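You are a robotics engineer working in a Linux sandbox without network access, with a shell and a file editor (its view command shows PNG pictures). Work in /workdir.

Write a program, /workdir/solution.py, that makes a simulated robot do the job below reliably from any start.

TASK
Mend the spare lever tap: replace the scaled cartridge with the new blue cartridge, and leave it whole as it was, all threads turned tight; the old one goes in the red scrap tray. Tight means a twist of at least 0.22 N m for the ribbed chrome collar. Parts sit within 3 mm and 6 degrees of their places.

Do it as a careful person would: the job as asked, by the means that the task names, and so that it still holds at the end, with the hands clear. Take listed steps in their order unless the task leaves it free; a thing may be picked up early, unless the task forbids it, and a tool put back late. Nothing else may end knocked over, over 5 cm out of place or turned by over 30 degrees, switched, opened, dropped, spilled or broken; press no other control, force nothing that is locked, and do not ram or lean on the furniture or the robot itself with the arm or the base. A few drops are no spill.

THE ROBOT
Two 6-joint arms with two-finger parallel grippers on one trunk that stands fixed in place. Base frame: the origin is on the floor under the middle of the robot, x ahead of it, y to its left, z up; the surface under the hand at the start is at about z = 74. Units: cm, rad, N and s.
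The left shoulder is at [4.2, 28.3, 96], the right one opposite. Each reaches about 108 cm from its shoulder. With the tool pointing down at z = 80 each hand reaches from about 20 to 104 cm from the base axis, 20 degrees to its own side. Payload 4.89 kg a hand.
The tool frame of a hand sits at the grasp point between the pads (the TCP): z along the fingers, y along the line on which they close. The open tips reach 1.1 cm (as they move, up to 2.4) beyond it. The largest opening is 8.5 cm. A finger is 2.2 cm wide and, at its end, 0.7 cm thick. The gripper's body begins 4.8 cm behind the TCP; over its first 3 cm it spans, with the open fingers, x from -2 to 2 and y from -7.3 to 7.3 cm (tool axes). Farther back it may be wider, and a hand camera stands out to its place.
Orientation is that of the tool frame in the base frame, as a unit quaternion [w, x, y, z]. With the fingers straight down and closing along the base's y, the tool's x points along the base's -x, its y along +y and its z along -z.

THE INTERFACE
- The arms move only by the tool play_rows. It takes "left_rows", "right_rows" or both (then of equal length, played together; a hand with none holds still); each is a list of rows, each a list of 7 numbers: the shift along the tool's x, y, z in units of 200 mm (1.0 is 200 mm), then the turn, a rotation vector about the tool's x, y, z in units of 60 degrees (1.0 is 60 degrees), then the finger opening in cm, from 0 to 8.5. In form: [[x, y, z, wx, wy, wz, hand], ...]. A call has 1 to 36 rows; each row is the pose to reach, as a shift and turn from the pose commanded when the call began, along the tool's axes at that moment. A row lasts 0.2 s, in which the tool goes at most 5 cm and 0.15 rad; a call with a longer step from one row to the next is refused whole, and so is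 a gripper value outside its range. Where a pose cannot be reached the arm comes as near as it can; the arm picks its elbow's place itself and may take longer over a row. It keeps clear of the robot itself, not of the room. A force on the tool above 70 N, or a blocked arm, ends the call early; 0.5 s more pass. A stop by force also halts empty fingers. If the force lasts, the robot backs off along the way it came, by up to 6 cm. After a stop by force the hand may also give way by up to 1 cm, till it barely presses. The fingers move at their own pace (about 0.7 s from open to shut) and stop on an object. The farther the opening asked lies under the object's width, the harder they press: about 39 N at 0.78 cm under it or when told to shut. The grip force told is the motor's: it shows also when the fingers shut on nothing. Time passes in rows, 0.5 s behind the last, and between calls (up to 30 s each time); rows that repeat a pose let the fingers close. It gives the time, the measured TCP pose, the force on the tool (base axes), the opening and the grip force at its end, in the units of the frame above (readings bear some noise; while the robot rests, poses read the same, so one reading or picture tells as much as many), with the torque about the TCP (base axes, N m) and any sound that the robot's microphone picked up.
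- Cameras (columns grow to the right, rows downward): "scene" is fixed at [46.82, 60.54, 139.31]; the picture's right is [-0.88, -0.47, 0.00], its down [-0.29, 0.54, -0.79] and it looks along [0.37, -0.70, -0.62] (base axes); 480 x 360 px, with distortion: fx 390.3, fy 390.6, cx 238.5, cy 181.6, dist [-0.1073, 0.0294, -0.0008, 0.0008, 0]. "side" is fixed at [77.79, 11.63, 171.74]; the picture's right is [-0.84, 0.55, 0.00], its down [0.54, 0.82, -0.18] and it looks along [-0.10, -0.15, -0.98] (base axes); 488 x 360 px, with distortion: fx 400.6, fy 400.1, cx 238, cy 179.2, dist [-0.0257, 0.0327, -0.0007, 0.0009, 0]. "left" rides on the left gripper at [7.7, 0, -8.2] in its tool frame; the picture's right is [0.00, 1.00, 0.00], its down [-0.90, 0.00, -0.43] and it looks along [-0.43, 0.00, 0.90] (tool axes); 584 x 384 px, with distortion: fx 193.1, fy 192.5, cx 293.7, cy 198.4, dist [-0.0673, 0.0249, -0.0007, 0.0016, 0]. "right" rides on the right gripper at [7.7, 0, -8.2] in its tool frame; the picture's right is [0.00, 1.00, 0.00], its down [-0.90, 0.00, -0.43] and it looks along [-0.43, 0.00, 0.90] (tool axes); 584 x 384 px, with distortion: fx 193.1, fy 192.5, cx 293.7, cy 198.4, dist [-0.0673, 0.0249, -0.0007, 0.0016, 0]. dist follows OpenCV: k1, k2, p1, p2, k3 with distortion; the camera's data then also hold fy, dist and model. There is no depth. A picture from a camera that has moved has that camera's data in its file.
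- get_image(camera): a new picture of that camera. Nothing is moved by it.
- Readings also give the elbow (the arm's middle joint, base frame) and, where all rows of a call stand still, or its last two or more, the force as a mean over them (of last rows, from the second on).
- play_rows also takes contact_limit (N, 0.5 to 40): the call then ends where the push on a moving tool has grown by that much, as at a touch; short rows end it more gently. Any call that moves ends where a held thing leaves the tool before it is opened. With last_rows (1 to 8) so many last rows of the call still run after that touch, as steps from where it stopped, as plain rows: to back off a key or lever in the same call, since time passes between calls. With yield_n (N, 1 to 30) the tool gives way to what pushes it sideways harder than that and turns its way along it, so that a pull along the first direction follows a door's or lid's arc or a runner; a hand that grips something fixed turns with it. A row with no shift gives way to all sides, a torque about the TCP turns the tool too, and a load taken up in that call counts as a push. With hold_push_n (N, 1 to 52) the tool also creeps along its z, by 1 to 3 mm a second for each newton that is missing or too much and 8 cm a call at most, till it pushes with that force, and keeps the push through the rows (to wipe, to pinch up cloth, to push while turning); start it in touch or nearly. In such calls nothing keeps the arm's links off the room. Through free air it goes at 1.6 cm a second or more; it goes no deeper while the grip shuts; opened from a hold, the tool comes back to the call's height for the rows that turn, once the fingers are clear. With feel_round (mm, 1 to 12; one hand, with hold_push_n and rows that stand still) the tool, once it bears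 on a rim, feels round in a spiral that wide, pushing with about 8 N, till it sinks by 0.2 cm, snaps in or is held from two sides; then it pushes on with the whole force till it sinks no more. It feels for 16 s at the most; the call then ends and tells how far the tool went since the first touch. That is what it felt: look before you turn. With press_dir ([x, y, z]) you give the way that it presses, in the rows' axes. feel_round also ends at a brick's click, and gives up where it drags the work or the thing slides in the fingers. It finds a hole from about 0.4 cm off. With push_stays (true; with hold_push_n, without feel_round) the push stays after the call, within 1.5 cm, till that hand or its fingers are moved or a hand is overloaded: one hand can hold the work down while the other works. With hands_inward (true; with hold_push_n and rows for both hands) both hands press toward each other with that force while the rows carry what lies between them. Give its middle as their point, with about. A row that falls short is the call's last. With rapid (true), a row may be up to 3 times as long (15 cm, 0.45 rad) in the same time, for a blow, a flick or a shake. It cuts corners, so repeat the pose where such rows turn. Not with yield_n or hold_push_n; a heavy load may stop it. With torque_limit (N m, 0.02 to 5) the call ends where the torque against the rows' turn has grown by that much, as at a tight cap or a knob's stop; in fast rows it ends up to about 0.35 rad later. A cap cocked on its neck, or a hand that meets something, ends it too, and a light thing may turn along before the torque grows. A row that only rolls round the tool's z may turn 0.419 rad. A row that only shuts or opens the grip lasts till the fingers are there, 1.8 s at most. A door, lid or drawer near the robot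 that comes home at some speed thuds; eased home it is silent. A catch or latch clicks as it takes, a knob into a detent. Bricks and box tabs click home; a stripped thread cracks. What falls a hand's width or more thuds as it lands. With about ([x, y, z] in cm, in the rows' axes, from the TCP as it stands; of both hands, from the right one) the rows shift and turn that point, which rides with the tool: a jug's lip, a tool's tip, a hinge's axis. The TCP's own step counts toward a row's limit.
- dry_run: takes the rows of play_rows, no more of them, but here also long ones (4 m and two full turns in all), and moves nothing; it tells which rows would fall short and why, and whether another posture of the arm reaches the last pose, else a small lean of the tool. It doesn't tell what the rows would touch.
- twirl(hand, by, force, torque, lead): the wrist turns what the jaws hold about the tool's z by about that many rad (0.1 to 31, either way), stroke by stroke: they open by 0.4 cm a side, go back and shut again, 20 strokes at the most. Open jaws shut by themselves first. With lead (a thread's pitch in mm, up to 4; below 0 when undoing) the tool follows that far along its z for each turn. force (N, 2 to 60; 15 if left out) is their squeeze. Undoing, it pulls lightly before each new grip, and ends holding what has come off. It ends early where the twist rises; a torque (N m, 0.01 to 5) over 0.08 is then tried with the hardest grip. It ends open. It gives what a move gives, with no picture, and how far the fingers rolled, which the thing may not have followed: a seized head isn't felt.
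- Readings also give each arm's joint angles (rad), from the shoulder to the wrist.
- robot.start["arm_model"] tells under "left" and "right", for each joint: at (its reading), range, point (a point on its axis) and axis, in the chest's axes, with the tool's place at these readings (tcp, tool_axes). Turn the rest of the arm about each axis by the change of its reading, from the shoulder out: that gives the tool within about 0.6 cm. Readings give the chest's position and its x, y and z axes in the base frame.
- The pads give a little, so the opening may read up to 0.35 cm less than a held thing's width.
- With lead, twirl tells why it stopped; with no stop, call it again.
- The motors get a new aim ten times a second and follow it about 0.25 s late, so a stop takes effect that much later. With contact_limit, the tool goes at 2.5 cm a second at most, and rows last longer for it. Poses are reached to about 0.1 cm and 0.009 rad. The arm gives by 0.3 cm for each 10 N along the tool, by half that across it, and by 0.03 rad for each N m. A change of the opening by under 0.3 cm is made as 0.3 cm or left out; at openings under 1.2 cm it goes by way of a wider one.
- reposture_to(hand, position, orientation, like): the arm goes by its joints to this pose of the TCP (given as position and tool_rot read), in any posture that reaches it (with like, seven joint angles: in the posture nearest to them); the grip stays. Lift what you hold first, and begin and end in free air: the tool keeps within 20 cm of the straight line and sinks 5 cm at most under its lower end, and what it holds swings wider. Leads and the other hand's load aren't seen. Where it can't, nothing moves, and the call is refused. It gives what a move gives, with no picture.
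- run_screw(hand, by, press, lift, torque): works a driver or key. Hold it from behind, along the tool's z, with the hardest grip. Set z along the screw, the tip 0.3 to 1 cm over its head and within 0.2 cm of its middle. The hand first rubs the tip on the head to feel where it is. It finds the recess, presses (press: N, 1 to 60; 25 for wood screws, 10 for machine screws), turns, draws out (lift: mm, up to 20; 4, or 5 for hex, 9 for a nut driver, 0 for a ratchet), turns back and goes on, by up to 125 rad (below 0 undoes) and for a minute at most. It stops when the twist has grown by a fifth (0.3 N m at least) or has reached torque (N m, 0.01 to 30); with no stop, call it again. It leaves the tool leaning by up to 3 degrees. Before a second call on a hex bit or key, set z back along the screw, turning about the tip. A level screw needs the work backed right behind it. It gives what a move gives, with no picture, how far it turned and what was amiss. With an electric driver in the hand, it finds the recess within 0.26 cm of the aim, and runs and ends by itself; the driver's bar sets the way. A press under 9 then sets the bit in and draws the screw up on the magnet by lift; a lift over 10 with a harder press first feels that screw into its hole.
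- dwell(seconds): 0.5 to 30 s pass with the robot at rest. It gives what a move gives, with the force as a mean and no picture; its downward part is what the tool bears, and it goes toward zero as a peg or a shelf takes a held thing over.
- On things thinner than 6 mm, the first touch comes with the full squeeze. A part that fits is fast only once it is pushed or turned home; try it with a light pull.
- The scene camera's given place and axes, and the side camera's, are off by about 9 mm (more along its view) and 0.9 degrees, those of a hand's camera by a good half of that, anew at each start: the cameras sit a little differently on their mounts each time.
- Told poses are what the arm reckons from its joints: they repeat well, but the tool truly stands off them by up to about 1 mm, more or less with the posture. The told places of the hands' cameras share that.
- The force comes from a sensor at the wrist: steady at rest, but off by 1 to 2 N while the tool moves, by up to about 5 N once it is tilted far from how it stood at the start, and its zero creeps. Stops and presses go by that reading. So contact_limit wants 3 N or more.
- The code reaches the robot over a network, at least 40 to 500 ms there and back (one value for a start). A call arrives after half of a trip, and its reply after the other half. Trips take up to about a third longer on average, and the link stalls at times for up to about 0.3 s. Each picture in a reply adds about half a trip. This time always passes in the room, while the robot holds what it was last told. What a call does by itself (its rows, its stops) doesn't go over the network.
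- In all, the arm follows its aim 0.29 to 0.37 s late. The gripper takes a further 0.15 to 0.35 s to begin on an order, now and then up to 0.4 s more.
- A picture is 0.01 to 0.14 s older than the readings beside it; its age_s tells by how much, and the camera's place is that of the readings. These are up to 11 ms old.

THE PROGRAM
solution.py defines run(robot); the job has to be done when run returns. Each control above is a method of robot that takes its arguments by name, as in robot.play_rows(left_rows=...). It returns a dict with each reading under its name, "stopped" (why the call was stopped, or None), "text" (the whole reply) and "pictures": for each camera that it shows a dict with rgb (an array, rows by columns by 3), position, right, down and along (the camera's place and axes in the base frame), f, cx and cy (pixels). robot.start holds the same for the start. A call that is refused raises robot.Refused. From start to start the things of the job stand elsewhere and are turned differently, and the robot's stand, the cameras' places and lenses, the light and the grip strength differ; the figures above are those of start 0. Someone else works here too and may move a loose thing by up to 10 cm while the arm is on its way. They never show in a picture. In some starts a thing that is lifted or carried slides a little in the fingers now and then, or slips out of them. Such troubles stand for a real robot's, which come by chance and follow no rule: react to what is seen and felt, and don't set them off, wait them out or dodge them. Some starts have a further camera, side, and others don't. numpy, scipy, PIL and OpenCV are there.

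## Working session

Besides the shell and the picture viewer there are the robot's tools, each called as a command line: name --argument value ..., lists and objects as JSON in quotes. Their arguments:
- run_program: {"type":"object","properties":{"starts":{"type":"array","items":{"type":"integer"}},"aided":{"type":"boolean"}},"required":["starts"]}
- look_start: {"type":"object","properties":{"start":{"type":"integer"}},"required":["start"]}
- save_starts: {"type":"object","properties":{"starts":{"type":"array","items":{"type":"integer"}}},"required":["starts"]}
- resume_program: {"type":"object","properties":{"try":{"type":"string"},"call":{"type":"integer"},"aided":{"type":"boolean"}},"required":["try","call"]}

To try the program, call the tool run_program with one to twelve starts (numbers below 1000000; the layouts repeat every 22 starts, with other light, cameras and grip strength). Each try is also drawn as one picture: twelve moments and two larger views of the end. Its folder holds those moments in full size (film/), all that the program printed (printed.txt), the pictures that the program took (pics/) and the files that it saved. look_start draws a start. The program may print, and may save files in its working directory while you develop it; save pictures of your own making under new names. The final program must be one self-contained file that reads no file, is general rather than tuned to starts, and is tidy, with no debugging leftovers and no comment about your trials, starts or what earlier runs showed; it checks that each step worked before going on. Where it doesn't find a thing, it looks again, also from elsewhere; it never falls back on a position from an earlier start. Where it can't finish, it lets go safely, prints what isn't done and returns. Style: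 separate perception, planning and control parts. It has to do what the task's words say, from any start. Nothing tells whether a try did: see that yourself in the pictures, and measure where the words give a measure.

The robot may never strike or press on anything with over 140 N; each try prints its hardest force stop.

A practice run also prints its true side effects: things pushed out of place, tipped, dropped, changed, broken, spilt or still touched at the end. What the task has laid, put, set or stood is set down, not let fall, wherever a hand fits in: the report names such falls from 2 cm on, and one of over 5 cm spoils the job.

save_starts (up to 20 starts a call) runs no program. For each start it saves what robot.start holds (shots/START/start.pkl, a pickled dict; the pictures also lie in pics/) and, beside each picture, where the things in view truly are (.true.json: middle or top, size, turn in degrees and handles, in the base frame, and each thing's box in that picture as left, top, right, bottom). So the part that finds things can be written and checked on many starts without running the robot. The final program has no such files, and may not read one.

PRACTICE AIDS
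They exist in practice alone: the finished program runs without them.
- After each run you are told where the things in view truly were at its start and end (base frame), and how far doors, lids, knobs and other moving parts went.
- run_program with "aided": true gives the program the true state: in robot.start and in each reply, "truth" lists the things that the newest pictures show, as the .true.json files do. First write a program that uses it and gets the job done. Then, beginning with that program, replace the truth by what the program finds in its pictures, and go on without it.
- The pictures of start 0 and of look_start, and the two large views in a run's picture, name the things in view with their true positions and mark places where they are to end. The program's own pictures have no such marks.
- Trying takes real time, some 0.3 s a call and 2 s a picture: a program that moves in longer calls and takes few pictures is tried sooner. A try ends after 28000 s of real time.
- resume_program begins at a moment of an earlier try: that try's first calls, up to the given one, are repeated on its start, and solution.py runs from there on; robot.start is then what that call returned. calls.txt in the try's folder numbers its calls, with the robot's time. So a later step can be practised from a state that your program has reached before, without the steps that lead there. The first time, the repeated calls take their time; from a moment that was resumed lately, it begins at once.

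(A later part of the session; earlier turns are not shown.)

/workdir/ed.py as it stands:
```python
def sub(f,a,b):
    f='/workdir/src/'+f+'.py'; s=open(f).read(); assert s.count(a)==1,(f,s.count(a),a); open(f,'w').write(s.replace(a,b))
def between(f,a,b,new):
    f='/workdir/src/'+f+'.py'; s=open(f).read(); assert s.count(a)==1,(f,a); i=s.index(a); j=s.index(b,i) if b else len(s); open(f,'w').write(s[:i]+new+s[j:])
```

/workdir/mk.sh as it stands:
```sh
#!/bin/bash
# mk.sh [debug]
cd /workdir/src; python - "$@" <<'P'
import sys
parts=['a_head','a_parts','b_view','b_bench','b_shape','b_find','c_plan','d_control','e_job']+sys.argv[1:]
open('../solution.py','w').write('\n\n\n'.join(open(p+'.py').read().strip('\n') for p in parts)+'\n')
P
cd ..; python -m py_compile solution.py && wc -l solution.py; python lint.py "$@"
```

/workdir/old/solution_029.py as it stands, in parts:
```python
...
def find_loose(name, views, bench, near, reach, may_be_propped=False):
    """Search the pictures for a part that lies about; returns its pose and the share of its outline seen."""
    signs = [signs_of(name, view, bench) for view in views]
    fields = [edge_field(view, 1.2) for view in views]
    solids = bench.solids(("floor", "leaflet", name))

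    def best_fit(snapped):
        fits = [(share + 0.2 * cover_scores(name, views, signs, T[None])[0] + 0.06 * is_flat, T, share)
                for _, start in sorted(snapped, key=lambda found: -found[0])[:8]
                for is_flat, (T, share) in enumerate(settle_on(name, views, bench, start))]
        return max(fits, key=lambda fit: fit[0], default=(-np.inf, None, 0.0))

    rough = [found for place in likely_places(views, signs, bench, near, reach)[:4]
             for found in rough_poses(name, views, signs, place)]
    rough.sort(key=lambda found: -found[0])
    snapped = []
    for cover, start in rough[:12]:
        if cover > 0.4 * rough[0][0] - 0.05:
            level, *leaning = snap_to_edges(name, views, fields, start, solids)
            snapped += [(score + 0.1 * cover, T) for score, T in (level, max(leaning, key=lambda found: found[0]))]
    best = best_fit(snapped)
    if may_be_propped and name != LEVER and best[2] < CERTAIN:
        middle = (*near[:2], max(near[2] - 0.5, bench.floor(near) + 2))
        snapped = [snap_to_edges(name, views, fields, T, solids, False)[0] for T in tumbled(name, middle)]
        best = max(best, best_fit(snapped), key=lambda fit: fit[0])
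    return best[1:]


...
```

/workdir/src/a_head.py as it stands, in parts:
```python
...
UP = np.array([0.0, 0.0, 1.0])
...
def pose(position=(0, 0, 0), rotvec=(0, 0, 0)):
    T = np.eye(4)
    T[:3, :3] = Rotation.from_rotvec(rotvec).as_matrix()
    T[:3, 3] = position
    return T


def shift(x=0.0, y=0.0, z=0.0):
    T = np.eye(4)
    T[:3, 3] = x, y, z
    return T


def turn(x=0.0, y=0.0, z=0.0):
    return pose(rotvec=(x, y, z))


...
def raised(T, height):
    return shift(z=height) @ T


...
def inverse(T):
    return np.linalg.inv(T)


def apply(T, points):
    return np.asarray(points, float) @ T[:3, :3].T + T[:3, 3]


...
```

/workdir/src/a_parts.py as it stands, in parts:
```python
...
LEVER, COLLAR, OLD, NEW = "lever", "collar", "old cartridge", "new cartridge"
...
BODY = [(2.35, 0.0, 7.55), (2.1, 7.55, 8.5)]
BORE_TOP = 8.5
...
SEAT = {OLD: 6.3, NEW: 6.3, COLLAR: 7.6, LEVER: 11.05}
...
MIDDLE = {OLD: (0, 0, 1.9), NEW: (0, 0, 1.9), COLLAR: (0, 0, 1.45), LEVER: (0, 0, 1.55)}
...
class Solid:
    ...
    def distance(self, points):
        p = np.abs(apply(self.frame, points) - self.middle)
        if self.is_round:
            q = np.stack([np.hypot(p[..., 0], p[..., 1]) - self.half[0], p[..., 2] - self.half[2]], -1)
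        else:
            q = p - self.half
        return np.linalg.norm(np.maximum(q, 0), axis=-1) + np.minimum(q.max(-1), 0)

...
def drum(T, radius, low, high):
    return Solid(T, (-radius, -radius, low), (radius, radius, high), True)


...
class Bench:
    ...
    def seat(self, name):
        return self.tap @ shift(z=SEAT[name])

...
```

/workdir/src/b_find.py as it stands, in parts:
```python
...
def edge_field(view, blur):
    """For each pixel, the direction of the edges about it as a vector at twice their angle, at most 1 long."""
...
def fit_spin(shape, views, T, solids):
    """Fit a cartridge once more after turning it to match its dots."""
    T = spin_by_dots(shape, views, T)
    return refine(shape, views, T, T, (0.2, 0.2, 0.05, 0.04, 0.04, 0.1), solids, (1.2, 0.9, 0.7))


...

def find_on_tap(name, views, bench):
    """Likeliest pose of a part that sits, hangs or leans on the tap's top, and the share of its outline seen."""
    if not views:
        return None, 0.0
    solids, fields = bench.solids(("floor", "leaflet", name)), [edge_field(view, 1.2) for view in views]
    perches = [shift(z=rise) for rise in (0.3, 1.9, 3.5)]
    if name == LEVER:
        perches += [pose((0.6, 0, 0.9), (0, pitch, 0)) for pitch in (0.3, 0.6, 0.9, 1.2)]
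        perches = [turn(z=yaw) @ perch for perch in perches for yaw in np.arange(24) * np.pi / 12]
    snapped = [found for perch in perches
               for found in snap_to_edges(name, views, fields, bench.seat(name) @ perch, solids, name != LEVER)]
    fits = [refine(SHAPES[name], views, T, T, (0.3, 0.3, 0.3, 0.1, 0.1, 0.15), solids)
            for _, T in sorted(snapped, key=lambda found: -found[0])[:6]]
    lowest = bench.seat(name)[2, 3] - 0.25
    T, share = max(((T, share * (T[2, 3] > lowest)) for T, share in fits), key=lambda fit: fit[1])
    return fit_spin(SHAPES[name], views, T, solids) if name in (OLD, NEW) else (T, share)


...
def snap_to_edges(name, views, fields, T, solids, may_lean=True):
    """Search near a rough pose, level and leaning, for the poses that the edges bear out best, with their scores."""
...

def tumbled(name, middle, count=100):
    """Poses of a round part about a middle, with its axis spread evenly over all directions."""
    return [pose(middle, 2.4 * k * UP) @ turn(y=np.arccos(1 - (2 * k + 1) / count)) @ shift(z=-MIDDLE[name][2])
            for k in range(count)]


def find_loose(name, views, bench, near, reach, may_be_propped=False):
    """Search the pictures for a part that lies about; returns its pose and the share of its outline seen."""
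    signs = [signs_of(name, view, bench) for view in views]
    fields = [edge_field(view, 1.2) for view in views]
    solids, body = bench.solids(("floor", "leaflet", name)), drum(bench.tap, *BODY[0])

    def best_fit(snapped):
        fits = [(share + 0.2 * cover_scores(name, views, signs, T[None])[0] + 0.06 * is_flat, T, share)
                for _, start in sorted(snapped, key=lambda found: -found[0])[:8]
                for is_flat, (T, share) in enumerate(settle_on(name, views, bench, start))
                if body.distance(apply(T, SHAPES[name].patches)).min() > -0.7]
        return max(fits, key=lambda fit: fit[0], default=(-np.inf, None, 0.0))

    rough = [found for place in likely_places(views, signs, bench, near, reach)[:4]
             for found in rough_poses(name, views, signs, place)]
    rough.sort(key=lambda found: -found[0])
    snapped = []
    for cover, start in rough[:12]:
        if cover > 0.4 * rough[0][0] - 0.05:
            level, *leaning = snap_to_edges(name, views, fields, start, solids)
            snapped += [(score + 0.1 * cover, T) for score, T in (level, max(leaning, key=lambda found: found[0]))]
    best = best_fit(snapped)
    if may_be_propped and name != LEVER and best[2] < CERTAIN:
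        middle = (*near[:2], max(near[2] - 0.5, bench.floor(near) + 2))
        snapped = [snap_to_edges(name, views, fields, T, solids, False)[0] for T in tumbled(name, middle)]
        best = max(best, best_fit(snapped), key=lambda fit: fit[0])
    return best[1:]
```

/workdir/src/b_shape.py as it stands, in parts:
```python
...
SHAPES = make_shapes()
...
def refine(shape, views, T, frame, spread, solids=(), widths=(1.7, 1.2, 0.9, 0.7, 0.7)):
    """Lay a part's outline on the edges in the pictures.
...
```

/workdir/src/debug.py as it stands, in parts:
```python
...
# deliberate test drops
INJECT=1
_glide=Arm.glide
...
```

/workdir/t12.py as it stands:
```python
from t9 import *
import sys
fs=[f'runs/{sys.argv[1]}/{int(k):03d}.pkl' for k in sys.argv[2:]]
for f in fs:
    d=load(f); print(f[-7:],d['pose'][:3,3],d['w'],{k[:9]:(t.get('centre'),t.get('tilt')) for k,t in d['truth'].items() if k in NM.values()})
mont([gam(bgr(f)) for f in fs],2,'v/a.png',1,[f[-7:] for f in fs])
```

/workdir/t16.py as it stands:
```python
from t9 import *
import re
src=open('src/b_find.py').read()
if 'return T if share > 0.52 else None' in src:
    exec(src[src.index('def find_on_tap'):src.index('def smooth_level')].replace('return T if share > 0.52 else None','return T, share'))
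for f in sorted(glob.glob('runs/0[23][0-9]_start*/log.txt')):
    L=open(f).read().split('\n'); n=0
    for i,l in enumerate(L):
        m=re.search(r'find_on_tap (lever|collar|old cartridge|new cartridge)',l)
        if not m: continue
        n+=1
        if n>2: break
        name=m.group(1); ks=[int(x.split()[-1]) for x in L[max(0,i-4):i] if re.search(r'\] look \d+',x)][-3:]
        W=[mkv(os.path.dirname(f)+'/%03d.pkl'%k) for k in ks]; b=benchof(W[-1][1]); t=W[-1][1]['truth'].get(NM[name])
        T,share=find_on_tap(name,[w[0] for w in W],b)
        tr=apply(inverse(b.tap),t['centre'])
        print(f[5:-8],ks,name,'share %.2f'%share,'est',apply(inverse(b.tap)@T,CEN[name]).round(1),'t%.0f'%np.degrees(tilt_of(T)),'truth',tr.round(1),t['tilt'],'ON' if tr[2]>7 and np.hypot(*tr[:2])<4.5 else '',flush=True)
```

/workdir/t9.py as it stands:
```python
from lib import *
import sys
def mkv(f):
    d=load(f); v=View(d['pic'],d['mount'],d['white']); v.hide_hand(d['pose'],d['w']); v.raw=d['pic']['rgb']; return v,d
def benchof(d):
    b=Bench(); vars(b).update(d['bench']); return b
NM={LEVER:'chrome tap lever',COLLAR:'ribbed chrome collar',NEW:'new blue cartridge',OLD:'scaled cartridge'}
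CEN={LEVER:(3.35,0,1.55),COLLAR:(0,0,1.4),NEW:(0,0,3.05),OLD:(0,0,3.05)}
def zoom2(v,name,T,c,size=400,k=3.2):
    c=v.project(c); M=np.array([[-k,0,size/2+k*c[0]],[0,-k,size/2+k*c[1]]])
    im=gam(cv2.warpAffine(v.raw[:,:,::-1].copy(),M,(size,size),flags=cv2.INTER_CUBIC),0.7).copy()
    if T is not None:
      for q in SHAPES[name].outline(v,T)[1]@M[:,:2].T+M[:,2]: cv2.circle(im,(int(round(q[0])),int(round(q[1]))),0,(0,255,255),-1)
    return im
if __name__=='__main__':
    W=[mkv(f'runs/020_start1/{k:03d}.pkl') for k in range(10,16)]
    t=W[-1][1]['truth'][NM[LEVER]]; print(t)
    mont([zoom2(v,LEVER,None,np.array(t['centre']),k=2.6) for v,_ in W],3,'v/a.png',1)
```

run_program --starts '[55,56,57,58,59,60,61,62,63,64,82,104]' --aided true

```text
start 55: the program ran to its end; ended at 1372 s after 562 calls; force stops 0; side effects: none; picture: runs/032_start55/film.png
truly, at the start (base frame, cm): new blue cartridge middle [88.5, -21.5, 78.3], turned -17.0 degrees; ribbed chrome collar middle [81.5, -4.0, 84.1], turned -90.0 degrees; chrome tap lever middle [78.1, -4.0, 87.7], turned -90.0 degrees; scrap tray top [81.5, 15.0, 75.5], turned -90.0 degrees; red scrap tray middle [81.5, 15.0, 76.2], turned -90.0 degrees
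truly, at the end (base frame, cm): new blue cartridge middle [88.5, -21.5, 78.3], turned -17.0 degrees; ribbed chrome collar middle [86.0, -30.0, 76.5], turned -80.0 degrees; chrome tap lever middle [74.7, -29.5, 76.6], turned -45.0 degrees; scrap tray top [81.5, 15.0, 75.5], turned -90.0 degrees
put the old cartridge in the scrap tray: test drop
put the old cartridge in the scrap tray: the old cartridge is nowhere to be seen
put the old cartridge in the scrap tray: the old cartridge is nowhere to be seen
put the old cartridge in the scrap tray: the old cartridge is nowhere to be seen
put the old cartridge in the scrap tray: the old cartridge is nowhere to be seen
put the old cartridge in the scrap tray: the old cartridge is nowhere to be seen
put the old cartridge in the scrap tray: the old cartridge is nowhere to be seen
put the old cartridge in the scrap tray: the old cartridge was not where it had been
Not done: put the old cartridge in the scrap tray; fit the new cartridge; screw the collar on tight; fit the lever; check the result
calls 562 time 1371.6 cpu 103

start 56: the program ran to its end; ended at 713 s after 312 calls; force stops 0; side effects: none; picture: runs/032_start56/film.png
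truly, at the start (base frame, cm): new blue cartridge middle [86.8, -24.5, 78.3], turned -14.0 degrees; ribbed chrome collar middle [81.5, -9.0, 84.1], turned -90.0 degrees; chrome tap lever middle [78.1, -9.0, 87.7], turned -90.0 degrees; scrap tray top [81.5, 10.0, 75.5], turned -90.0 degrees; red scrap tray middle [81.5, 10.0, 76.2], turned -90.0 degrees; spare lever tap middle [78.5, -9.0, 79.3], turned -90.0 degrees
truly, at the end (base frame, cm): new blue cartridge middle [81.5, -9.0, 84.4], turned -91.0 degrees; ribbed chrome collar middle [81.5, -9.0, 84.1], turned -44.0 degrees; chrome tap lever middle [78.1, -8.9, 87.7], turned -91.0 degrees; scaled cartridge middle [81.1, 9.9, 78.7], turned -79.0 degrees; scrap tray top [81.5, 10.0, 75.5], turned -90.0 degrees
unscrew the collar: test drop
fit the lever: the lever slipped out of the jaws
Done: the new cartridge is fitted, the tap is whole and the old cartridge is in the tray.
calls 312 time 713.0 cpu 50

start 57: the program ran to its end; ended at 486 s after 239 calls; force stops 0; side effects: none; picture: runs/032_start57/film.png
truly, at the start (base frame, cm): new blue cartridge middle [96.2, -8.5, 78.3], turned 143.0 degrees; ribbed chrome collar middle [86.5, -4.0, 84.1], turned -90.0 degrees; chrome tap lever middle [83.1, -4.0, 87.7], turned -90.0 degrees; scrap tray top [86.5, 15.0, 75.5], turned -90.0 degrees; red scrap tray middle [86.5, 15.0, 76.2], turned -90.0 degrees
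truly, at the end (base frame, cm): new blue cartridge middle [86.5, -4.0, 84.4], turned -89.0 degrees; ribbed chrome collar middle [86.5, -4.0, 84.1], turned -45.0 degrees; chrome tap lever middle [83.2, -4.0, 87.7], turned -90.0 degrees; scaled cartridge middle [86.0, 14.9, 78.7], turned -81.0 degrees; scrap tray top [86.5, 15.0, 75.5], turned -90.0 degrees
Done: the new cartridge is fitted, the tap is whole and the old cartridge is in the tray.
calls 239 time 485.9 cpu 21

start 58: the program ran to its end; ended at 721 s after 338 calls; force stops 0; side effects: none; picture: runs/032_start58/film.png
truly, at the start (base frame, cm): new blue cartridge middle [84.1, -28.3, 78.3], turned 10.0 degrees; ribbed chrome collar middle [81.5, -9.0, 84.1], turned -90.0 degrees; chrome tap lever middle [78.1, -9.0, 87.7], turned -90.0 degrees; scrap tray top [81.5, 10.0, 75.5], turned -90.0 degrees; red scrap tray middle [81.5, 10.0, 76.2], turned -90.0 degrees; spare lever tap middle [78.5, -9.0, 79.3], turned -90.0 degrees; lever tap work board middle [83.5, -9.0, 75.1], turned -90.0 degrees
truly, at the end (base frame, cm): new blue cartridge middle [81.5, -9.0, 84.4], turned -91.0 degrees; ribbed chrome collar middle [81.5, -9.0, 84.1], turned -75.0 degrees; chrome tap lever middle [78.2, -9.0, 87.7], turned -90.0 degrees; scaled cartridge middle [80.9, 9.8, 78.7], turned -80.0 degrees; scrap tray top [81.5, 10.0, 75.5], turned -90.0 degrees
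fit the new cartridge: the new cartridge slipped out of the jaws
fit the new cartridge: test drop
Done: the new cartridge is fitted, the tap is whole and the old cartridge is in the tray.
calls 338 time 720.8 cpu 59

start 59: the program ran to its end; ended at 704 s after 319 calls; force stops 0; side effects: none; picture: runs/032_start59/film.png
truly, at the start (base frame, cm): new blue cartridge middle [92.1, -20.5, 78.3], turned 148.0 degrees; ribbed chrome collar middle [86.5, -9.0, 84.1], turned -90.0 degrees; chrome tap lever middle [83.1, -9.0, 87.7], turned -90.0 degrees; scrap tray top [86.5, 10.0, 75.5], turned -90.0 degrees
truly, at the end (base frame, cm): new blue cartridge middle [86.5, -9.0, 84.4], turned -89.0 degrees; ribbed chrome collar middle [86.5, -9.0, 84.1], turned -75.0 degrees; chrome tap lever middle [83.2, -9.0, 87.7], turned -90.0 degrees; scaled cartridge middle [85.9, 9.9, 78.7], turned -82.0 degrees; scrap tray top [86.5, 10.0, 75.5], turned -90.0 degrees
fit the new cartridge: test drop
Done: the new cartridge is fitted, the tap is whole and the old cartridge is in the tray.
calls 319 time 703.7 cpu 38

start 60: the program ran to its end; ended at 1049 s after 405 calls; force stops 0; side effects: none; picture: runs/032_start60/film.png
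truly, at the start (base frame, cm): new blue cartridge middle [64.8, 13.2, 78.3], turned 157.0 degrees; ribbed chrome collar middle [73.5, 4.0, 84.1], turned 90.0 degrees; chrome tap lever middle [76.8, 4.0, 87.7], turned 90.0 degrees; scrap tray top [73.5, -15.0, 75.5], turned 90.0 degrees; red scrap tray middle [73.5, -15.0, 76.2], turned 90.0 degrees; lever tap leaflet middle [43.8, 7.2, 87.3], turned 92.0 degrees; spare lever tap middle [76.5, 4.0, 79.3], turned 90.0 degrees; lever tap work board middle [71.5, 4.0, 75.1], turned 90.0 degrees
truly, at the end (base frame, cm): new blue cartridge middle [73.4, 4.0, 84.4], turned 89.0 degrees; ribbed chrome collar middle [73.5, 4.0, 84.1], turned 70.0 degrees; chrome tap lever middle [76.8, 4.0, 87.7], turned 89.0 degrees; scaled cartridge middle [73.8, -15.0, 78.7], turned 80.0 degrees; scrap tray top [73.5, -15.0, 75.5], turned 90.0 degrees
take the lever off: the lever slipped out of the jaws
take the lever off: test drop
fit the lever: the lever does not sit in the jaws as it should
Done: the new cartridge is fitted, the tap is whole and the old cartridge is in the tray.
calls 405 time 1048.6 cpu 169

start 61: the program ran to its end; ended at 631 s after 313 calls; force stops 0; side effects: none; picture: runs/032_start61/film.png
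truly, at the start (base frame, cm): new blue cartridge middle [83.1, -35.0, 78.3], turned -31.0 degrees; ribbed chrome collar middle [76.5, -14.0, 84.1], turned -90.0 degrees; chrome tap lever middle [73.1, -14.0, 87.7], turned -90.0 degrees; scrap tray top [76.5, 5.0, 75.5], turned -90.0 degrees; red scrap tray middle [76.5, 5.0, 76.2], turned -90.0 degrees
truly, at the end (base frame, cm): new blue cartridge middle [76.5, -14.0, 84.4], turned -89.0 degrees; ribbed chrome collar middle [76.5, -14.0, 84.1], turned -142.0 degrees; chrome tap lever middle [73.1, -14.0, 87.7], turned -91.0 degrees; scaled cartridge middle [75.9, 4.8, 78.7], turned -80.0 degrees; scrap tray top [76.5, 5.0, 75.5], turned -90.0 degrees
unscrew the collar: test drop
fit the lever: the lever was not where it had been
Done: the new cartridge is fitted, the tap is whole and the old cartridge is in the tray.
calls 313 time 631.0 cpu 60

start 62: the program ran to its end; ended at 599 s after 284 calls; force stops 0; side effects: none; picture: runs/032_start62/film.png
truly, at the start (base frame, cm): new blue cartridge middle [79.6, -23.7, 78.3], turned -113.0 degrees; ribbed chrome collar middle [76.5, -9.0, 84.1], turned -90.0 degrees; chrome tap lever middle [73.1, -9.0, 87.7], turned -90.0 degrees; scrap tray top [76.5, 10.0, 75.5], turned -90.0 degrees; red scrap tray middle [76.5, 10.0, 76.2], turned -90.0 degrees; spare lever tap middle [73.5, -9.0, 79.3], turned -90.0 degrees; lever tap work board middle [78.5, -9.0, 75.1], turned -90.0 degrees
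truly, at the end (base frame, cm): new blue cartridge middle [76.5, -9.0, 84.4], turned -90.0 degrees; ribbed chrome collar middle [76.5, -9.0, 84.1], turned -139.0 degrees; chrome tap lever middle [73.2, -9.0, 87.7], turned -90.0 degrees; scaled cartridge middle [76.3, 10.0, 77.2], turned -80.0 degrees; scrap tray top [76.5, 10.0, 75.5], turned -90.0 degrees
put the old cartridge in the scrap tray: test drop
fit the lever: the lever was not where it had been
Done: the new cartridge is fitted, the tap is whole and the old cartridge is in the tray.
calls 284 time 598.9 cpu 51

start 63: the program ran to its end; ended at 541 s after 242 calls; force stops 0; side effects: none; picture: runs/032_start63/film.png
truly, at the start (base frame, cm): new blue cartridge middle [78.3, -5.1, 78.3], turned 42.0 degrees; ribbed chrome collar middle [76.5, 6.0, 84.1], turned -90.0 degrees; chrome tap lever middle [73.2, 6.0, 87.7], turned -90.0 degrees; scrap tray top [76.5, 25.0, 75.5], turned -90.0 degrees; red scrap tray middle [76.5, 25.0, 76.2], turned -90.0 degrees; spare lever tap middle [73.5, 6.0, 79.3], turned -90.0 degrees; lever tap work board middle [78.5, 6.0, 75.1], turned -90.0 degrees
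truly, at the end (base frame, cm): new blue cartridge middle [76.5, 5.9, 84.4], turned -89.0 degrees; ribbed chrome collar middle [76.5, 5.9, 84.1], turned -76.0 degrees; chrome tap lever middle [73.2, 5.9, 87.7], turned -90.0 degrees; scaled cartridge middle [76.0, 25.2, 78.7], turned -101.0 degrees; scrap tray top [76.5, 25.0, 75.5], turned -90.0 degrees
Done: the new cartridge is fitted, the tap is whole and the old cartridge is in the tray.
calls 242 time 541.1 cpu 22

start 64: the program ran to its end; ended at 616 s after 335 calls; force stops 0; side effects: none; picture: runs/032_start64/film.png
truly, at the start (base frame, cm): new blue cartridge middle [83.5, -20.8, 78.3], turned 43.0 degrees; ribbed chrome collar middle [81.5, -9.0, 84.1], turned -90.0 degrees; chrome tap lever middle [78.1, -9.0, 87.7], turned -90.0 degrees; scrap tray top [81.5, 10.0, 75.5], turned -90.0 degrees; red scrap tray middle [81.5, 10.0, 76.2], turned -90.0 degrees
truly, at the end (base frame, cm): new blue cartridge middle [81.5, -9.0, 84.4], turned -88.0 degrees; ribbed chrome collar middle [81.5, -9.0, 84.1], turned -105.0 degrees; chrome tap lever middle [78.2, -9.0, 87.7], turned -90.0 degrees; scaled cartridge middle [80.8, 9.8, 78.7], turned -80.0 degrees; scrap tray top [81.5, 10.0, 75.5], turned -90.0 degrees
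Done: the new cartridge is fitted, the tap is whole and the old cartridge is in the tray.
calls 335 time 615.9 cpu 23

start 82: the program ran to its end; ended at 681 s after 325 calls; force stops 0; side effects: none; picture: runs/032_start82/film.png
truly, at the start (base frame, cm): new blue cartridge middle [64.8, 13.2, 78.3], turned 157.0 degrees; ribbed chrome collar middle [73.5, 4.0, 84.1], turned 90.0 degrees; chrome tap lever middle [76.8, 4.0, 87.7], turned 90.0 degrees; scrap tray top [73.5, -15.0, 75.5], turned 90.0 degrees; lever tap leaflet middle [43.8, 7.2, 87.3], turned 92.0 degrees; spare lever tap middle [76.5, 4.0, 79.3], turned 90.0 degrees; lever tap work board middle [71.5, 4.0, 75.1], turned 90.0 degrees; red scrap tray middle [73.5, -15.0, 76.2], turned 90.0 degrees
truly, at the end (base frame, cm): new blue cartridge middle [73.5, 4.0, 84.4], turned 90.0 degrees; ribbed chrome collar middle [73.5, 4.0, 84.1], turned 11.0 degrees; chrome tap lever middle [76.8, 4.0, 87.7], turned 90.0 degrees; scaled cartridge middle [73.9, -15.1, 78.7], turned 80.0 degrees; scrap tray top [73.5, -15.0, 75.5], turned 90.0 degrees
fit the lever: test drop
Done: the new cartridge is fitted, the tap is whole and the old cartridge is in the tray.
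calls 325 time 680.6 cpu 67

start 104: the program ran to its end; ended at 638 s after 289 calls; force stops 0; side effects: none; picture: runs/032_start104/film.png
truly, at the start (base frame, cm): new blue cartridge middle [64.8, 13.2, 78.3], turned 157.0 degrees; ribbed chrome collar middle [73.5, 4.0, 84.1], turned 90.0 degrees; chrome tap lever middle [76.8, 4.0, 87.7], turned 90.0 degrees; scrap tray top [73.5, -15.0, 75.5], turned 90.0 degrees; lever tap leaflet middle [43.8, 7.2, 87.3], turned 92.0 degrees; red scrap tray middle [73.5, -15.0, 76.2], turned 90.0 degrees
truly, at the end (base frame, cm): new blue cartridge middle [73.5, 4.0, 84.4], turned 90.0 degrees; ribbed chrome collar middle [73.5, 4.0, 84.1], turned -110.0 degrees; chrome tap lever middle [76.8, 4.0, 87.7], turned 90.0 degrees; scaled cartridge middle [74.0, -15.0, 78.7], turned 81.0 degrees; scrap tray top [73.5, -15.0, 75.5], turned 90.0 degrees
unscrew the collar: test drop
Done: the new cartridge is fitted, the tap is whole and the old cartridge is in the tray.
calls 289 time 637.7 cpu 53
```

```bash
cd /workdir; cut -c1-190 runs/032_start55/log.txt | grep -v "follow_tap\|held_over_seat\|let_go" | sed -n '/===== put the old/,$p' | grep -v " look " | head -50; grep -n "INJECT" -A8 runs/032_start55/log.txt | cut -c1-120 | head -14
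```

```text
[71 146s] ===== put the old cartridge in the scrap tray
[71 146s] old_grasp -> [81.5  -4.04 86.29] y17.6 t170.0  
[77 159s] touch 6 -> False | at [81.43 -4.01 86.31] w5.67 F[-0.1  0.1  0.1] 
[79 162s] grip old cartridge -> None | at [81.44 -4.03 86.31] w3.44 F[ 0.  -0.2  0.1] 
[79 162s] take old cartridge -> None | at [81.44 -4.03 86.31] w3.44 F[ 0.  -0.2  0.1] 
[81 165s] find_held old cartridge -> ([81.61 -3.96 84.8 ] y-179.8 t2.0, 0.628) ERR [ 0.11  0.08 -0.15] tilt 0 yaw -180.0 
[82 166s] INJECT old cartridge [81.46 -3.1  90.59]
[85 172s] !!!!! Dropped test drop ['scrap_old', 'go', 'glide'] [81.42 -2.16 90.62]
[93 188s] find_on_tap old cartridge -> ([81.51 -4.21 82.07] y-171.0 t27.3, 0.324) ERR [ 0.02 -0.11 -0.52] tilt 61 yaw -179.0 1.5s
[99 204s] find_loose old cartridge -> ([82.3  -7.9  76.56] y31.8 t1.2, 0.217) ERR [ 0.75 -2.41 -5.69] tilt 61 yaw -179.0 1.4s
[115 232s] find_loose old cartridge -> ([85.09 -5.99 78.22] y-128.5 t90.1, 0.212) ERR [ 4.06  2.52 -7.08] tilt 61 yaw -179.0 3.4s
[121 247s] find_loose old cartridge -> (None, 0.000)  
[128 268s] find_loose old cartridge -> (None, 0.000)  
[134 281s] find_loose old cartridge -> (None, 0.000)  
[140 295s] find_loose old cartridge -> (None, 0.000)  
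[148 318s] find_loose old cartridge -> (None, 0.000)  
[155 338s] find_loose old cartridge -> (None, 0.000)  2.1s
[161 356s] find_on_tap old cartridge -> ([81.62 -4.29 82.01] y-175.2 t26.5, 0.326) ERR [ 0.08 -0.15 -0.56] tilt 61 yaw -179.0 1.4s
[167 371s] find_loose old cartridge -> (None, 0.000)  
[179 394s] find_loose old cartridge -> ([85.75 -4.76 76.56] y-111.3 t5.3, 0.211) ERR [ 4.06  0.54 -5.71] tilt 61 yaw -179.0 3.5s
[185 410s] find_loose old cartridge -> (None, 0.000)  
[192 431s] find_loose old cartridge -> (None, 0.000)  
[198 444s] find_loose old cartridge -> (None, 0.000)  
[205 459s] find_loose old cartridge -> (None, 0.000)  
[213 482s] find_loose old cartridge -> (None, 0.000)  
[220 502s] find_loose old cartridge -> ([71.08 18.75 75.71] y-152.0 t71.3, 0.611) ERR [-13.    22.95  -8.61] tilt 61 yaw -179.0 3.7s
[226 522s] find_loose old cartridge -> ([70.26 16.9  76.74] y167.7 t88.9, 0.238) ERR [-11.11  25.45  -8.5 ] tilt 61 yaw -179.0 9.7s
[233 549s] find_on_tap old cartridge -> ([81.53 -4.25 82.06] y-170.7 t26.5, 0.338) ERR [ 0.02 -0.11 -0.52] tilt 61 yaw -179.0 1.5s
[239 564s] find_loose old cartridge -> (None, 0.000)  
[253 590s] find_loose old cartridge -> ([84.57 -5.57 76.58] y91.7 t2.7, 0.254) ERR [ 2.96 -0.16 -5.68] tilt 61 yaw -179.0 3.7s
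[259 605s] find_loose old cartridge -> (None, 0.000)  
[266 626s] find_loose old cartridge -> (None, 0.000)  
[272 639s] find_loose old cartridge -> (None, 0.000)  
[278 653s] find_loose old cartridge -> (None, 0.000)  
[285 675s] find_loose old cartridge -> (None, 0.000)  
[292 695s] find_loose old cartridge -> (None, 0.000)  2.1s
[298 713s] find_on_tap old cartridge -> ([81.55 -4.28 82.05] y-169.3 t26.4, 0.327) ERR [ 0.04 -0.13 -0.51] tilt 61 yaw -179.0 1.4s
[304 728s] find_loose old cartridge -> ([82.45 -8.6  76.47] y94.0 t22.6, 0.276) ERR [ 1.05 -1.94 -6.01] tilt 61 yaw -179.0 1.3s
[320 756s] find_loose old cartridge -> ([85.31 -5.21 76.56] y-148.5 t5.4, 0.259) ERR [ 3.53  0.34 -5.7 ] tilt 61 yaw -179.0 3.5s
[326 772s] find_loose old cartridge -> (None, 0.000)  
[333 793s] find_loose old cartridge -> (None, 0.000)  
[339 806s] find_loose old cartridge -> (None, 0.000)  
[346 821s] find_loose old cartridge -> (None, 0.000)  
[354 844s] find_loose old cartridge -> (None, 0.000)  
[361 864s] find_loose old cartridge -> (None, 0.000)  1.1s
[367 880s] find_on_tap old cartridge -> ([81.6  -4.25 81.96] y-172.6 t26.6, 0.338) ERR [ 0.07 -0.11 -0.61] tilt 61 yaw -179.0 1.4s
[373 896s] find_loose old cartridge -> (None, 0.000)  
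[386 920s] find_loose old cartridge -> ([86.06 -6.59 78.32] y149.6 t90.4, 0.208) ERR [ 4.51  1.96 -7.01] tilt 61 yaw -179.0 3.2s
[392 935s] find_loose old cartridge -> (None, 0.000)  
[399 956s] find_loose old cartridge -> (None, 0.000)  
60:[82 166s] INJECT old cartridge [81.46 -3.1  90.59]
61-[85 172s] !!!!! Dropped test drop ['scrap_old', 'go', 'glide'] [81.42 -2.16 90.62]
62-[89 177s] look 18
63-[91 181s] look 19
64-[93 188s] look 20
65-[93 188s] find_on_tap old cartridge -> ([81.51 -4.21 82.07] y-171.0 t27.3, 0.324) ERR [ 0.02 -0.11 -0.52] tilt 61 yaw
66-[95 197s] look 21
67-[97 201s] look 22
68-[99 204s] look 23
```

View /workdir/runs/032_start55/film.png

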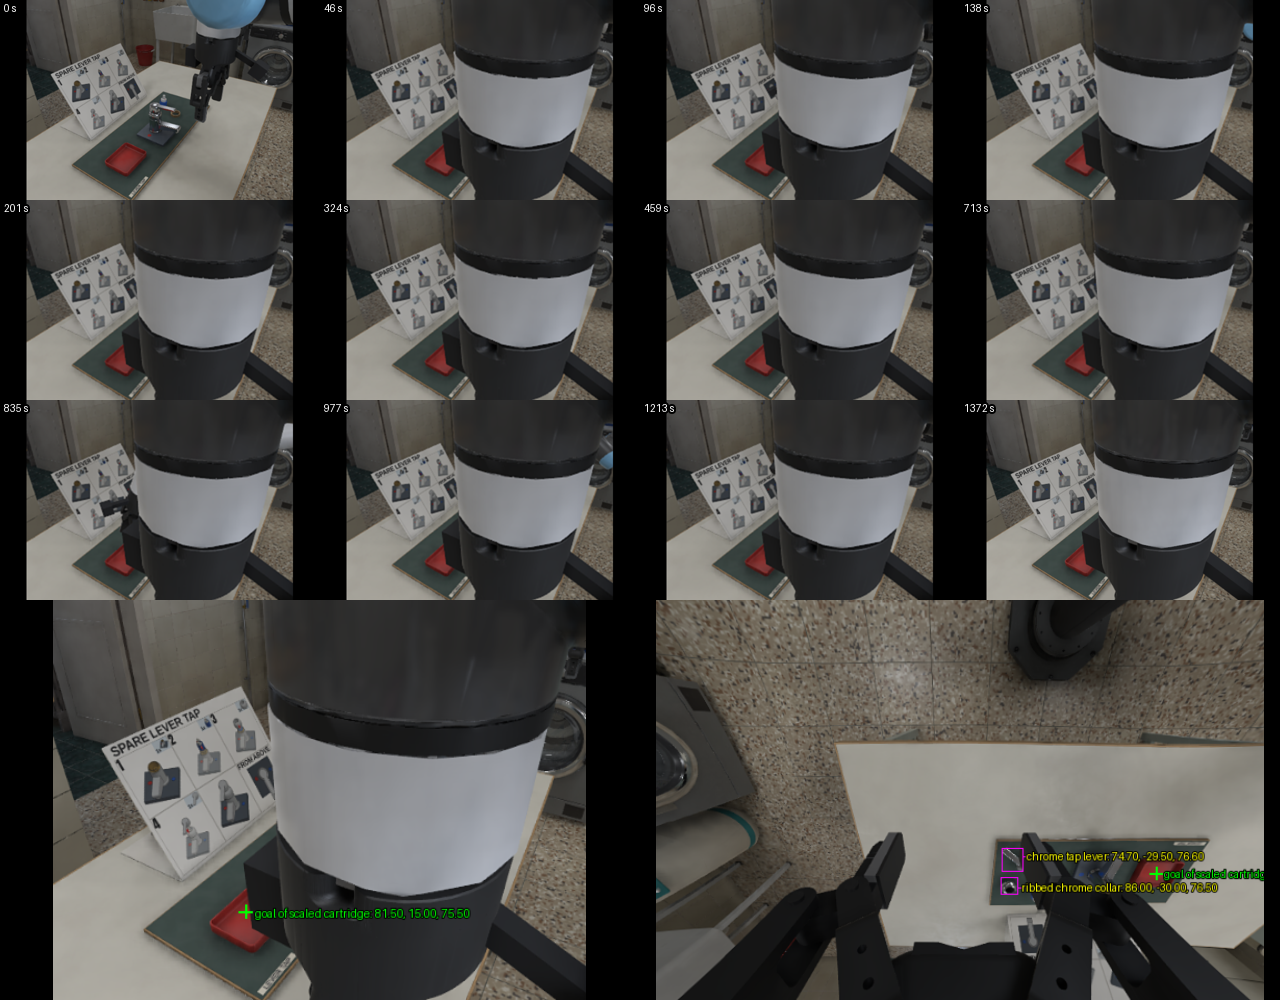

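```bash
cd /workdir; export OMP_NUM_THREADS=1; python t12.py 032_start55 17 18 19 20 21 22
```

```text
017.pkl [81.48 -4.   89.91] 3.44 {'new blue ': ([88.5, -21.5, 78.3], 8), 'ribbed ch': ([86.0, -30.0, 76.5], 0), 'chrome ta': ([74.7, -29.5, 76.6], 0), 'scaled ca': ([81.6, -4.0, 88.0], 0)}
018.pkl [81.44 -4.02 95.11] 8.49 {'new blue ': ([88.5, -21.5, 78.3], 8), 'ribbed ch': ([86.0, -30.0, 76.5], 0), 'chrome ta': ([74.7, -29.5, 76.6], 0), 'scaled ca': ([81.5, -5.5, 85.3], 61)}
019.pkl [81.45 -4.04 95.11] 8.49 {'new blue ': ([88.5, -21.5, 78.3], 8), 'ribbed ch': ([86.0, -30.0, 76.5], 0), 'chrome ta': ([74.7, -29.5, 76.6], 0), 'scaled ca': ([81.5, -5.5, 85.3], 61)}
020.pkl [81.47 -4.04 95.07] 8.49 {'new blue ': ([88.5, -21.5, 78.3], 8), 'ribbed ch': ([86.0, -30.0, 76.5], 0), 'chrome ta': ([74.7, -29.5, 76.6], 0), 'scaled ca': ([81.5, -5.5, 85.3], 61)}
021.pkl [81.53 -2.12 97.06] 8.49 {'new blue ': ([88.5, -21.5, 78.3], 8), 'ribbed ch': ([86.0, -30.0, 76.5], 0), 'chrome ta': ([74.7, -29.5, 76.6], 0), 'scaled ca': ([81.5, -5.5, 85.3], 61)}
022.pkl [74.41 -4.58 95.76] 8.49 {'new blue ': ([88.5, -21.5, 78.3], 8), 'ribbed ch': ([86.0, -30.0, 76.5], 0), 'chrome ta': ([74.7, -29.5, 76.6], 0), 'scaled ca': ([81.5, -5.5, 85.3], 61)}
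```

View /workdir/v/a.png

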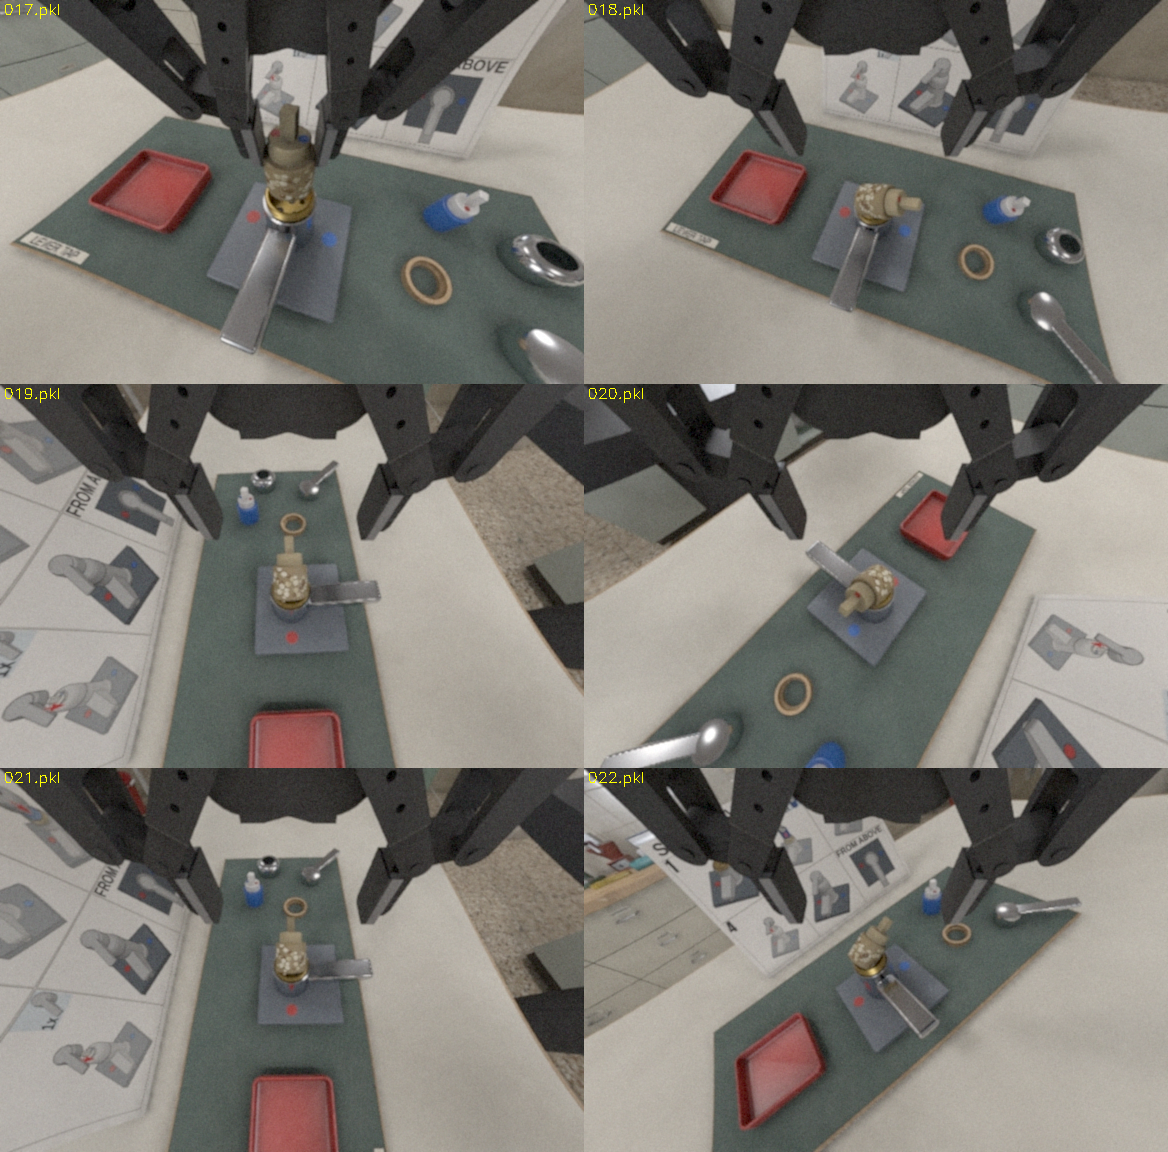

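```bash
cd /workdir; export OMP_NUM_THREADS=1; python - <<'P'
from ed import *
between('b_find','''def tumbled(name''','''def find_loose''','')
between('b_find','''def find_on_tap(name''','''    fits = [refine(SHAPES[name], views, T, T, (0.3, 0.3, 0.3, 0.1, 0.1, 0.15), solids)''','''def tumbled(name, middle, count=100):
    """Poses of a round part about a middle, with its axis spread evenly over all directions."""
    return [pose(middle, 2.4 * k * UP) @ turn(y=np.arccos(1 - (2 * k + 1) / count)) @ shift(z=-MIDDLE[name][2])
            for k in range(count)]


def perches(name):
    """Rough poses, in the frame of its seat, in which a part may sit, hang or lean on the tap's top."""
    upright = [shift(z=rise) for rise in (0.3, 1.9, 3.5)]
    if name != LEVER:
        return upright + tumbled(name, (0, 0, 2.4)) + tumbled(name, (0, 0, 3.8))
    hanging = [pose((0.6, 0, 0.9), (0, pitch, 0)) for pitch in (0.3, 0.6, 0.9, 1.2)]
    return [turn(z=yaw) @ perch for perch in upright + hanging for yaw in np.arange(24) * np.pi / 12]


def find_on_tap(name, views, bench):
    """Likeliest pose of a part on the tap's top, and the share of its outline seen."""
    if not views:
        return None, 0.0
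    solids, fields = bench.solids(("floor", "leaflet", name)), [edge_field(view, 1.2) for view in views]
    snapped = [snap_to_edges(name, views, fields, bench.seat(name) @ T, solids, False)[0] for T in perches(name)]
''')
sub('b_find','''key=lambda found: -found[0])[:6]]
    lowest''','''key=lambda found: -found[0])[:10]]
    lowest''')
P
./mk.sh; sed -i 's/if n>2: break/if n>1: break/' t16.py; timeout 570 python t16.py
```

```text
2481 solution.py
020_start16 [34, 35, 36] lever share 0.53 est [ 3.4  0.  12.6] t0 truth [ 3.2  0.  12.7] 0 ON
020_start3 [33, 34, 35] lever share 0.64 est [ 3.4  0.1 12.6] t1 truth [ 3.4  0.2 12.7] 0 ON
022_start13 [47, 48, 49] lever share 0.61 est [ 3.4  0.  12.6] t1 truth [ 3.3  0.  12.6] 0 ON
022_start14 [19, 20, 21] old cartridge share 0.66 est [ 0.4 -0.5  6.3] t160 truth [ -1.9 -11.8   3. ] 60 
022_start19 [9, 10, 11] lever share 0.67 est [ 3.4  0.  12.6] t7 truth [ 3.3  0.  12.6] 7 ON
023_start27 [10, 11, 12] lever share 0.32 est [ 3.7 -0.3 10. ] t65 truth [-7.5 -4.2  1.5] 0 
023_start28 [10, 11, 12] lever share 0.23 est [ 1.7 -0.6  8.3] t79 truth [7.4 9.8 1.5] 0 
023_start29 [23, 24, 25] new cartridge share 0.67 est [-0.4  0.1  6.3] t170 truth [ 2.2 10.2  1.8] 90 
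025_start23 [18, 19, 20] old cartridge share 0.64 est [-0.1  0.1  8.5] t150 truth [ 0.8 -0.9 10.7] 29 ON
025_start37 [14, 15, 16] collar share 0.41 est [ 0.1 -0.1  9.4] t5 truth [-0.  -0.1  9.5] 0 ON
025_start45 [29, 30, 31] collar share 0.31 est [-0.1  0.   9.3] t9 truth [-19.4   2.7   1.5] 128 
026_start45 [1, 2, 3] collar share 0.30 est [ 0.1 -0.   9.2] t7 truth [-19.4   2.7   1.5] 128 
027_start45 [1, 2, 3] collar share 0.28 est [-0.1  0.   9.4] t8 truth [-19.4   2.7   1.5] 128 
028_start48 [13, 14, 15] collar share 0.61 est [ 0.  -0.   9.5] t2 truth [0.1 0.  9.5] 0 ON
028_start49 [14, 15, 16] collar share 0.65 est [-0.5 -0.9 11.2] t43 truth [-0.4 -0.7 11.2] 42 ON
028_start50 [14, 15, 16] collar share 0.55 est [ 0.  -0.   9.5] t3 truth [ 0.  -0.   9.5] 0 ON
030_start122 [23, 24, 25] new cartridge share 0.77 est [ 0.1 -0.4  6.2] t166 truth [-3.9 11.8  1.8] 90 
030_start123 [13, 14, 15] collar share 0.55 est [ 0.1 -0.   9.5] t3 truth [-0.1  0.   9.5] 0 ON
030_start126 [9, 10, 11] lever share 0.47 est [ 4.1 -0.2 10.2] t53 truth [ 4.3 -0.2 10.3] 54 ON
031_start126 [1, 2, 3] lever share 0.42 est [ 4.  -0.2 10.1] t51 truth [ 4.3 -0.1 10.3] 54 ON
032_start55 [18, 19, 20] old cartridge share 0.66 est [-0.   1.5 10.3] t61 truth [-0.   1.5 10.2] 61 ON
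032_start60 [9, 10, 11] lever share 0.49 est [ 3.3 -0.7 10.2] t53 truth [ 3.6 -0.8 10.3] 56 ON
032_start82 [33, 34, 35] lever share 0.25 est [-2.  -0.6  8.4] t72 truth [1.  7.1 2.3] 90 
```

```bash
cd /workdir; export OMP_NUM_THREADS=1; python - <<'P'
from ed import *
between('b_find','''def find_on_tap(name''','''def smooth_level''','''def is_possible(name, T, bench):
    """Whether a pose keeps a part out of the tap's body, but for its bore."""
    x, y, z = apply(inverse(bench.tap) @ T, SHAPES[name].patches).T
    radius = np.hypot(x, y)
    in_floor = (radius < 1.9) & (z < SEAT[OLD] - 0.3)
    in_wall = (np.abs(radius - 2.05) < 0.15) & (z < BORE_TOP - 0.3) & (name != COLLAR)
    return not in_floor.any() and in_wall.mean() < 0.03


def find_on_tap(name, views, bench):
    """Likeliest pose of a part on the tap's top, and the share of its outline seen."""
    if not views:
        return None, 0.0
    shape, seat, solids = SHAPES[name], bench.seat(name), bench.solids(("floor", "leaflet", name))
    fields = [edge_field(view, 1.2) for view in views]
    snapped = [snap_to_edges(name, views, fields, seat @ T, solids, False)[0] for T in perches(name)]
    starts = [T for _, T in sorted(snapped, key=lambda found: -found[0]) if is_possible(name, raised(T, 0.4), bench)]
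    fits = [refine(shape, views, T, T, (0.3, 0.3, 0.3, 0.1, 0.1, 0.15), solids) for T in starts[:10]]
    fits = [(T, share) for T, share in fits if T[2, 3] > seat[2, 3] - 0.25 and is_possible(name, T, bench)]
    T, share = max(fits, key=lambda fit: fit[1], default=(None, 0.0))
    return fit_spin(shape, views, T, solids) if fits and name in (OLD, NEW) else (T, share)


''')
sub('b_find','''    solids, body = bench.solids(("floor", "leaflet", name)), drum(bench.tap, *BODY[0])
''','''    solids = bench.solids(("floor", "leaflet", name))
''')
sub('b_find','''                if body.distance(apply(T, SHAPES[name].patches)).min() > -0.7]''','''                if is_possible(name, T, bench)]''')
P
./mk.sh; sed -i 's/    tr=apply(inverse(b.tap),t/    T=np.eye(4) if T is None else T; tr=apply(inverse(b.tap),t/' t16.py; timeout 570 python t16.py
```

```text
2491 solution.py
020_start16 [34, 35, 36] lever share 0.53 est [ 3.4  0.  12.6] t0 truth [ 3.2  0.  12.7] 0 ON
020_start3 [33, 34, 35] lever share 0.64 est [ 3.4  0.1 12.6] t1 truth [ 3.4  0.2 12.7] 0 ON
022_start13 [47, 48, 49] lever share 0.61 est [ 3.4  0.  12.6] t1 truth [ 3.3  0.  12.6] 0 ON
022_start14 [19, 20, 21] old cartridge share 0.34 est [-0.4  0.7  9. ] t131 truth [ -1.9 -11.8   3. ] 60 
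022_start19 [9, 10, 11] lever share 0.67 est [ 3.4  0.  12.6] t7 truth [ 3.3  0.  12.6] 7 ON
023_start27 [10, 11, 12] lever share 0.32 est [ 3.7 -0.3 10. ] t65 truth [-7.5 -4.2  1.5] 0 
023_start28 [10, 11, 12] lever share 0.23 est [ 1.7 -0.6  8.3] t79 truth [7.4 9.8 1.5] 0 
023_start29 [23, 24, 25] new cartridge share 0.32 est [-0.2 -1.   8.6] t126 truth [ 2.2 10.2  1.8] 90 
025_start23 [18, 19, 20] old cartridge share 0.63 est [ 0.8 -0.8 10.7] t29 truth [ 0.8 -0.9 10.7] 29 ON
025_start37 [14, 15, 16] collar share 0.41 est [ 0.1 -0.1  9.4] t5 truth [-0.  -0.1  9.5] 0 ON
025_start45 [29, 30, 31] collar share 0.31 est [-0.1  0.   9.3] t9 truth [-19.4   2.7   1.5] 128 
026_start45 [1, 2, 3] collar share 0.30 est [ 0.1 -0.   9.2] t7 truth [-19.4   2.7   1.5] 128 
027_start45 [1, 2, 3] collar share 0.28 est [-0.1  0.   9.4] t8 truth [-19.4   2.7   1.5] 128 
028_start48 [13, 14, 15] collar share 0.61 est [ 0.  -0.   9.5] t2 truth [0.1 0.  9.5] 0 ON
028_start49 [14, 15, 16] collar share 0.65 est [-0.5 -0.9 11.2] t43 truth [-0.4 -0.7 11.2] 42 ON
028_start50 [14, 15, 16] collar share 0.55 est [ 0.  -0.   9.5] t3 truth [ 0.  -0.   9.5] 0 ON
030_start122 [23, 24, 25] new cartridge share 0.36 est [0.3 0.7 8.4] t130 truth [-3.9 11.8  1.8] 90 
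030_start123 [13, 14, 15] collar share 0.55 est [ 0.1 -0.   9.5] t3 truth [-0.1  0.   9.5] 0 ON
030_start126 [9, 10, 11] lever share 0.47 est [ 4.1 -0.2 10.2] t53 truth [ 4.3 -0.2 10.3] 54 ON
031_start126 [1, 2, 3] lever share 0.42 est [ 4.  -0.2 10.1] t51 truth [ 4.3 -0.1 10.3] 54 ON
032_start55 [18, 19, 20] old cartridge share 0.66 est [-0.   1.5 10.3] t61 truth [-0.   1.5 10.2] 61 ON
032_start60 [9, 10, 11] lever share 0.49 est [ 3.3 -0.7 10.2] t53 truth [ 3.6 -0.8 10.3] 56 ON
032_start82 [33, 34, 35] lever share 0.25 est [-2.  -0.6  8.4] t72 truth [1.  7.1 2.3] 90 
```

```bash
cd /workdir; export OMP_NUM_THREADS=1; sed -i 's/^INJECT=1/INJECT=0/' src/debug.py; sed -n 82,90p runs/032_start55/calls.txt; python mkres.py 032_start55 17 "hand.lose(OLD,bench.tap[:3,3]); [self.attempt(n,f) for n,f in (('find',lambda: hand.take_stock(True)),('old',self.scrap_old),('new',self.fit_new),('collar',self.fit_collar),('lever',self.fit_lever),('inspect',self.inspect),('away',self.withdraw))]"; ./mk.sh debug exres
```

```text
82 166.5 s play_rows
83 168.3 s play_rows
84 169.9 s dwell
85 171.6 s play_rows
86 173.2 s dwell
87 174.9 s play_rows
88 177.0 s play_rows
89 177.1 s get_image
90 181.1 s play_rows
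2594 solution.py
unused local look keep
unused local glide keep
unused local resume arm
unused local __getattr__ s
```

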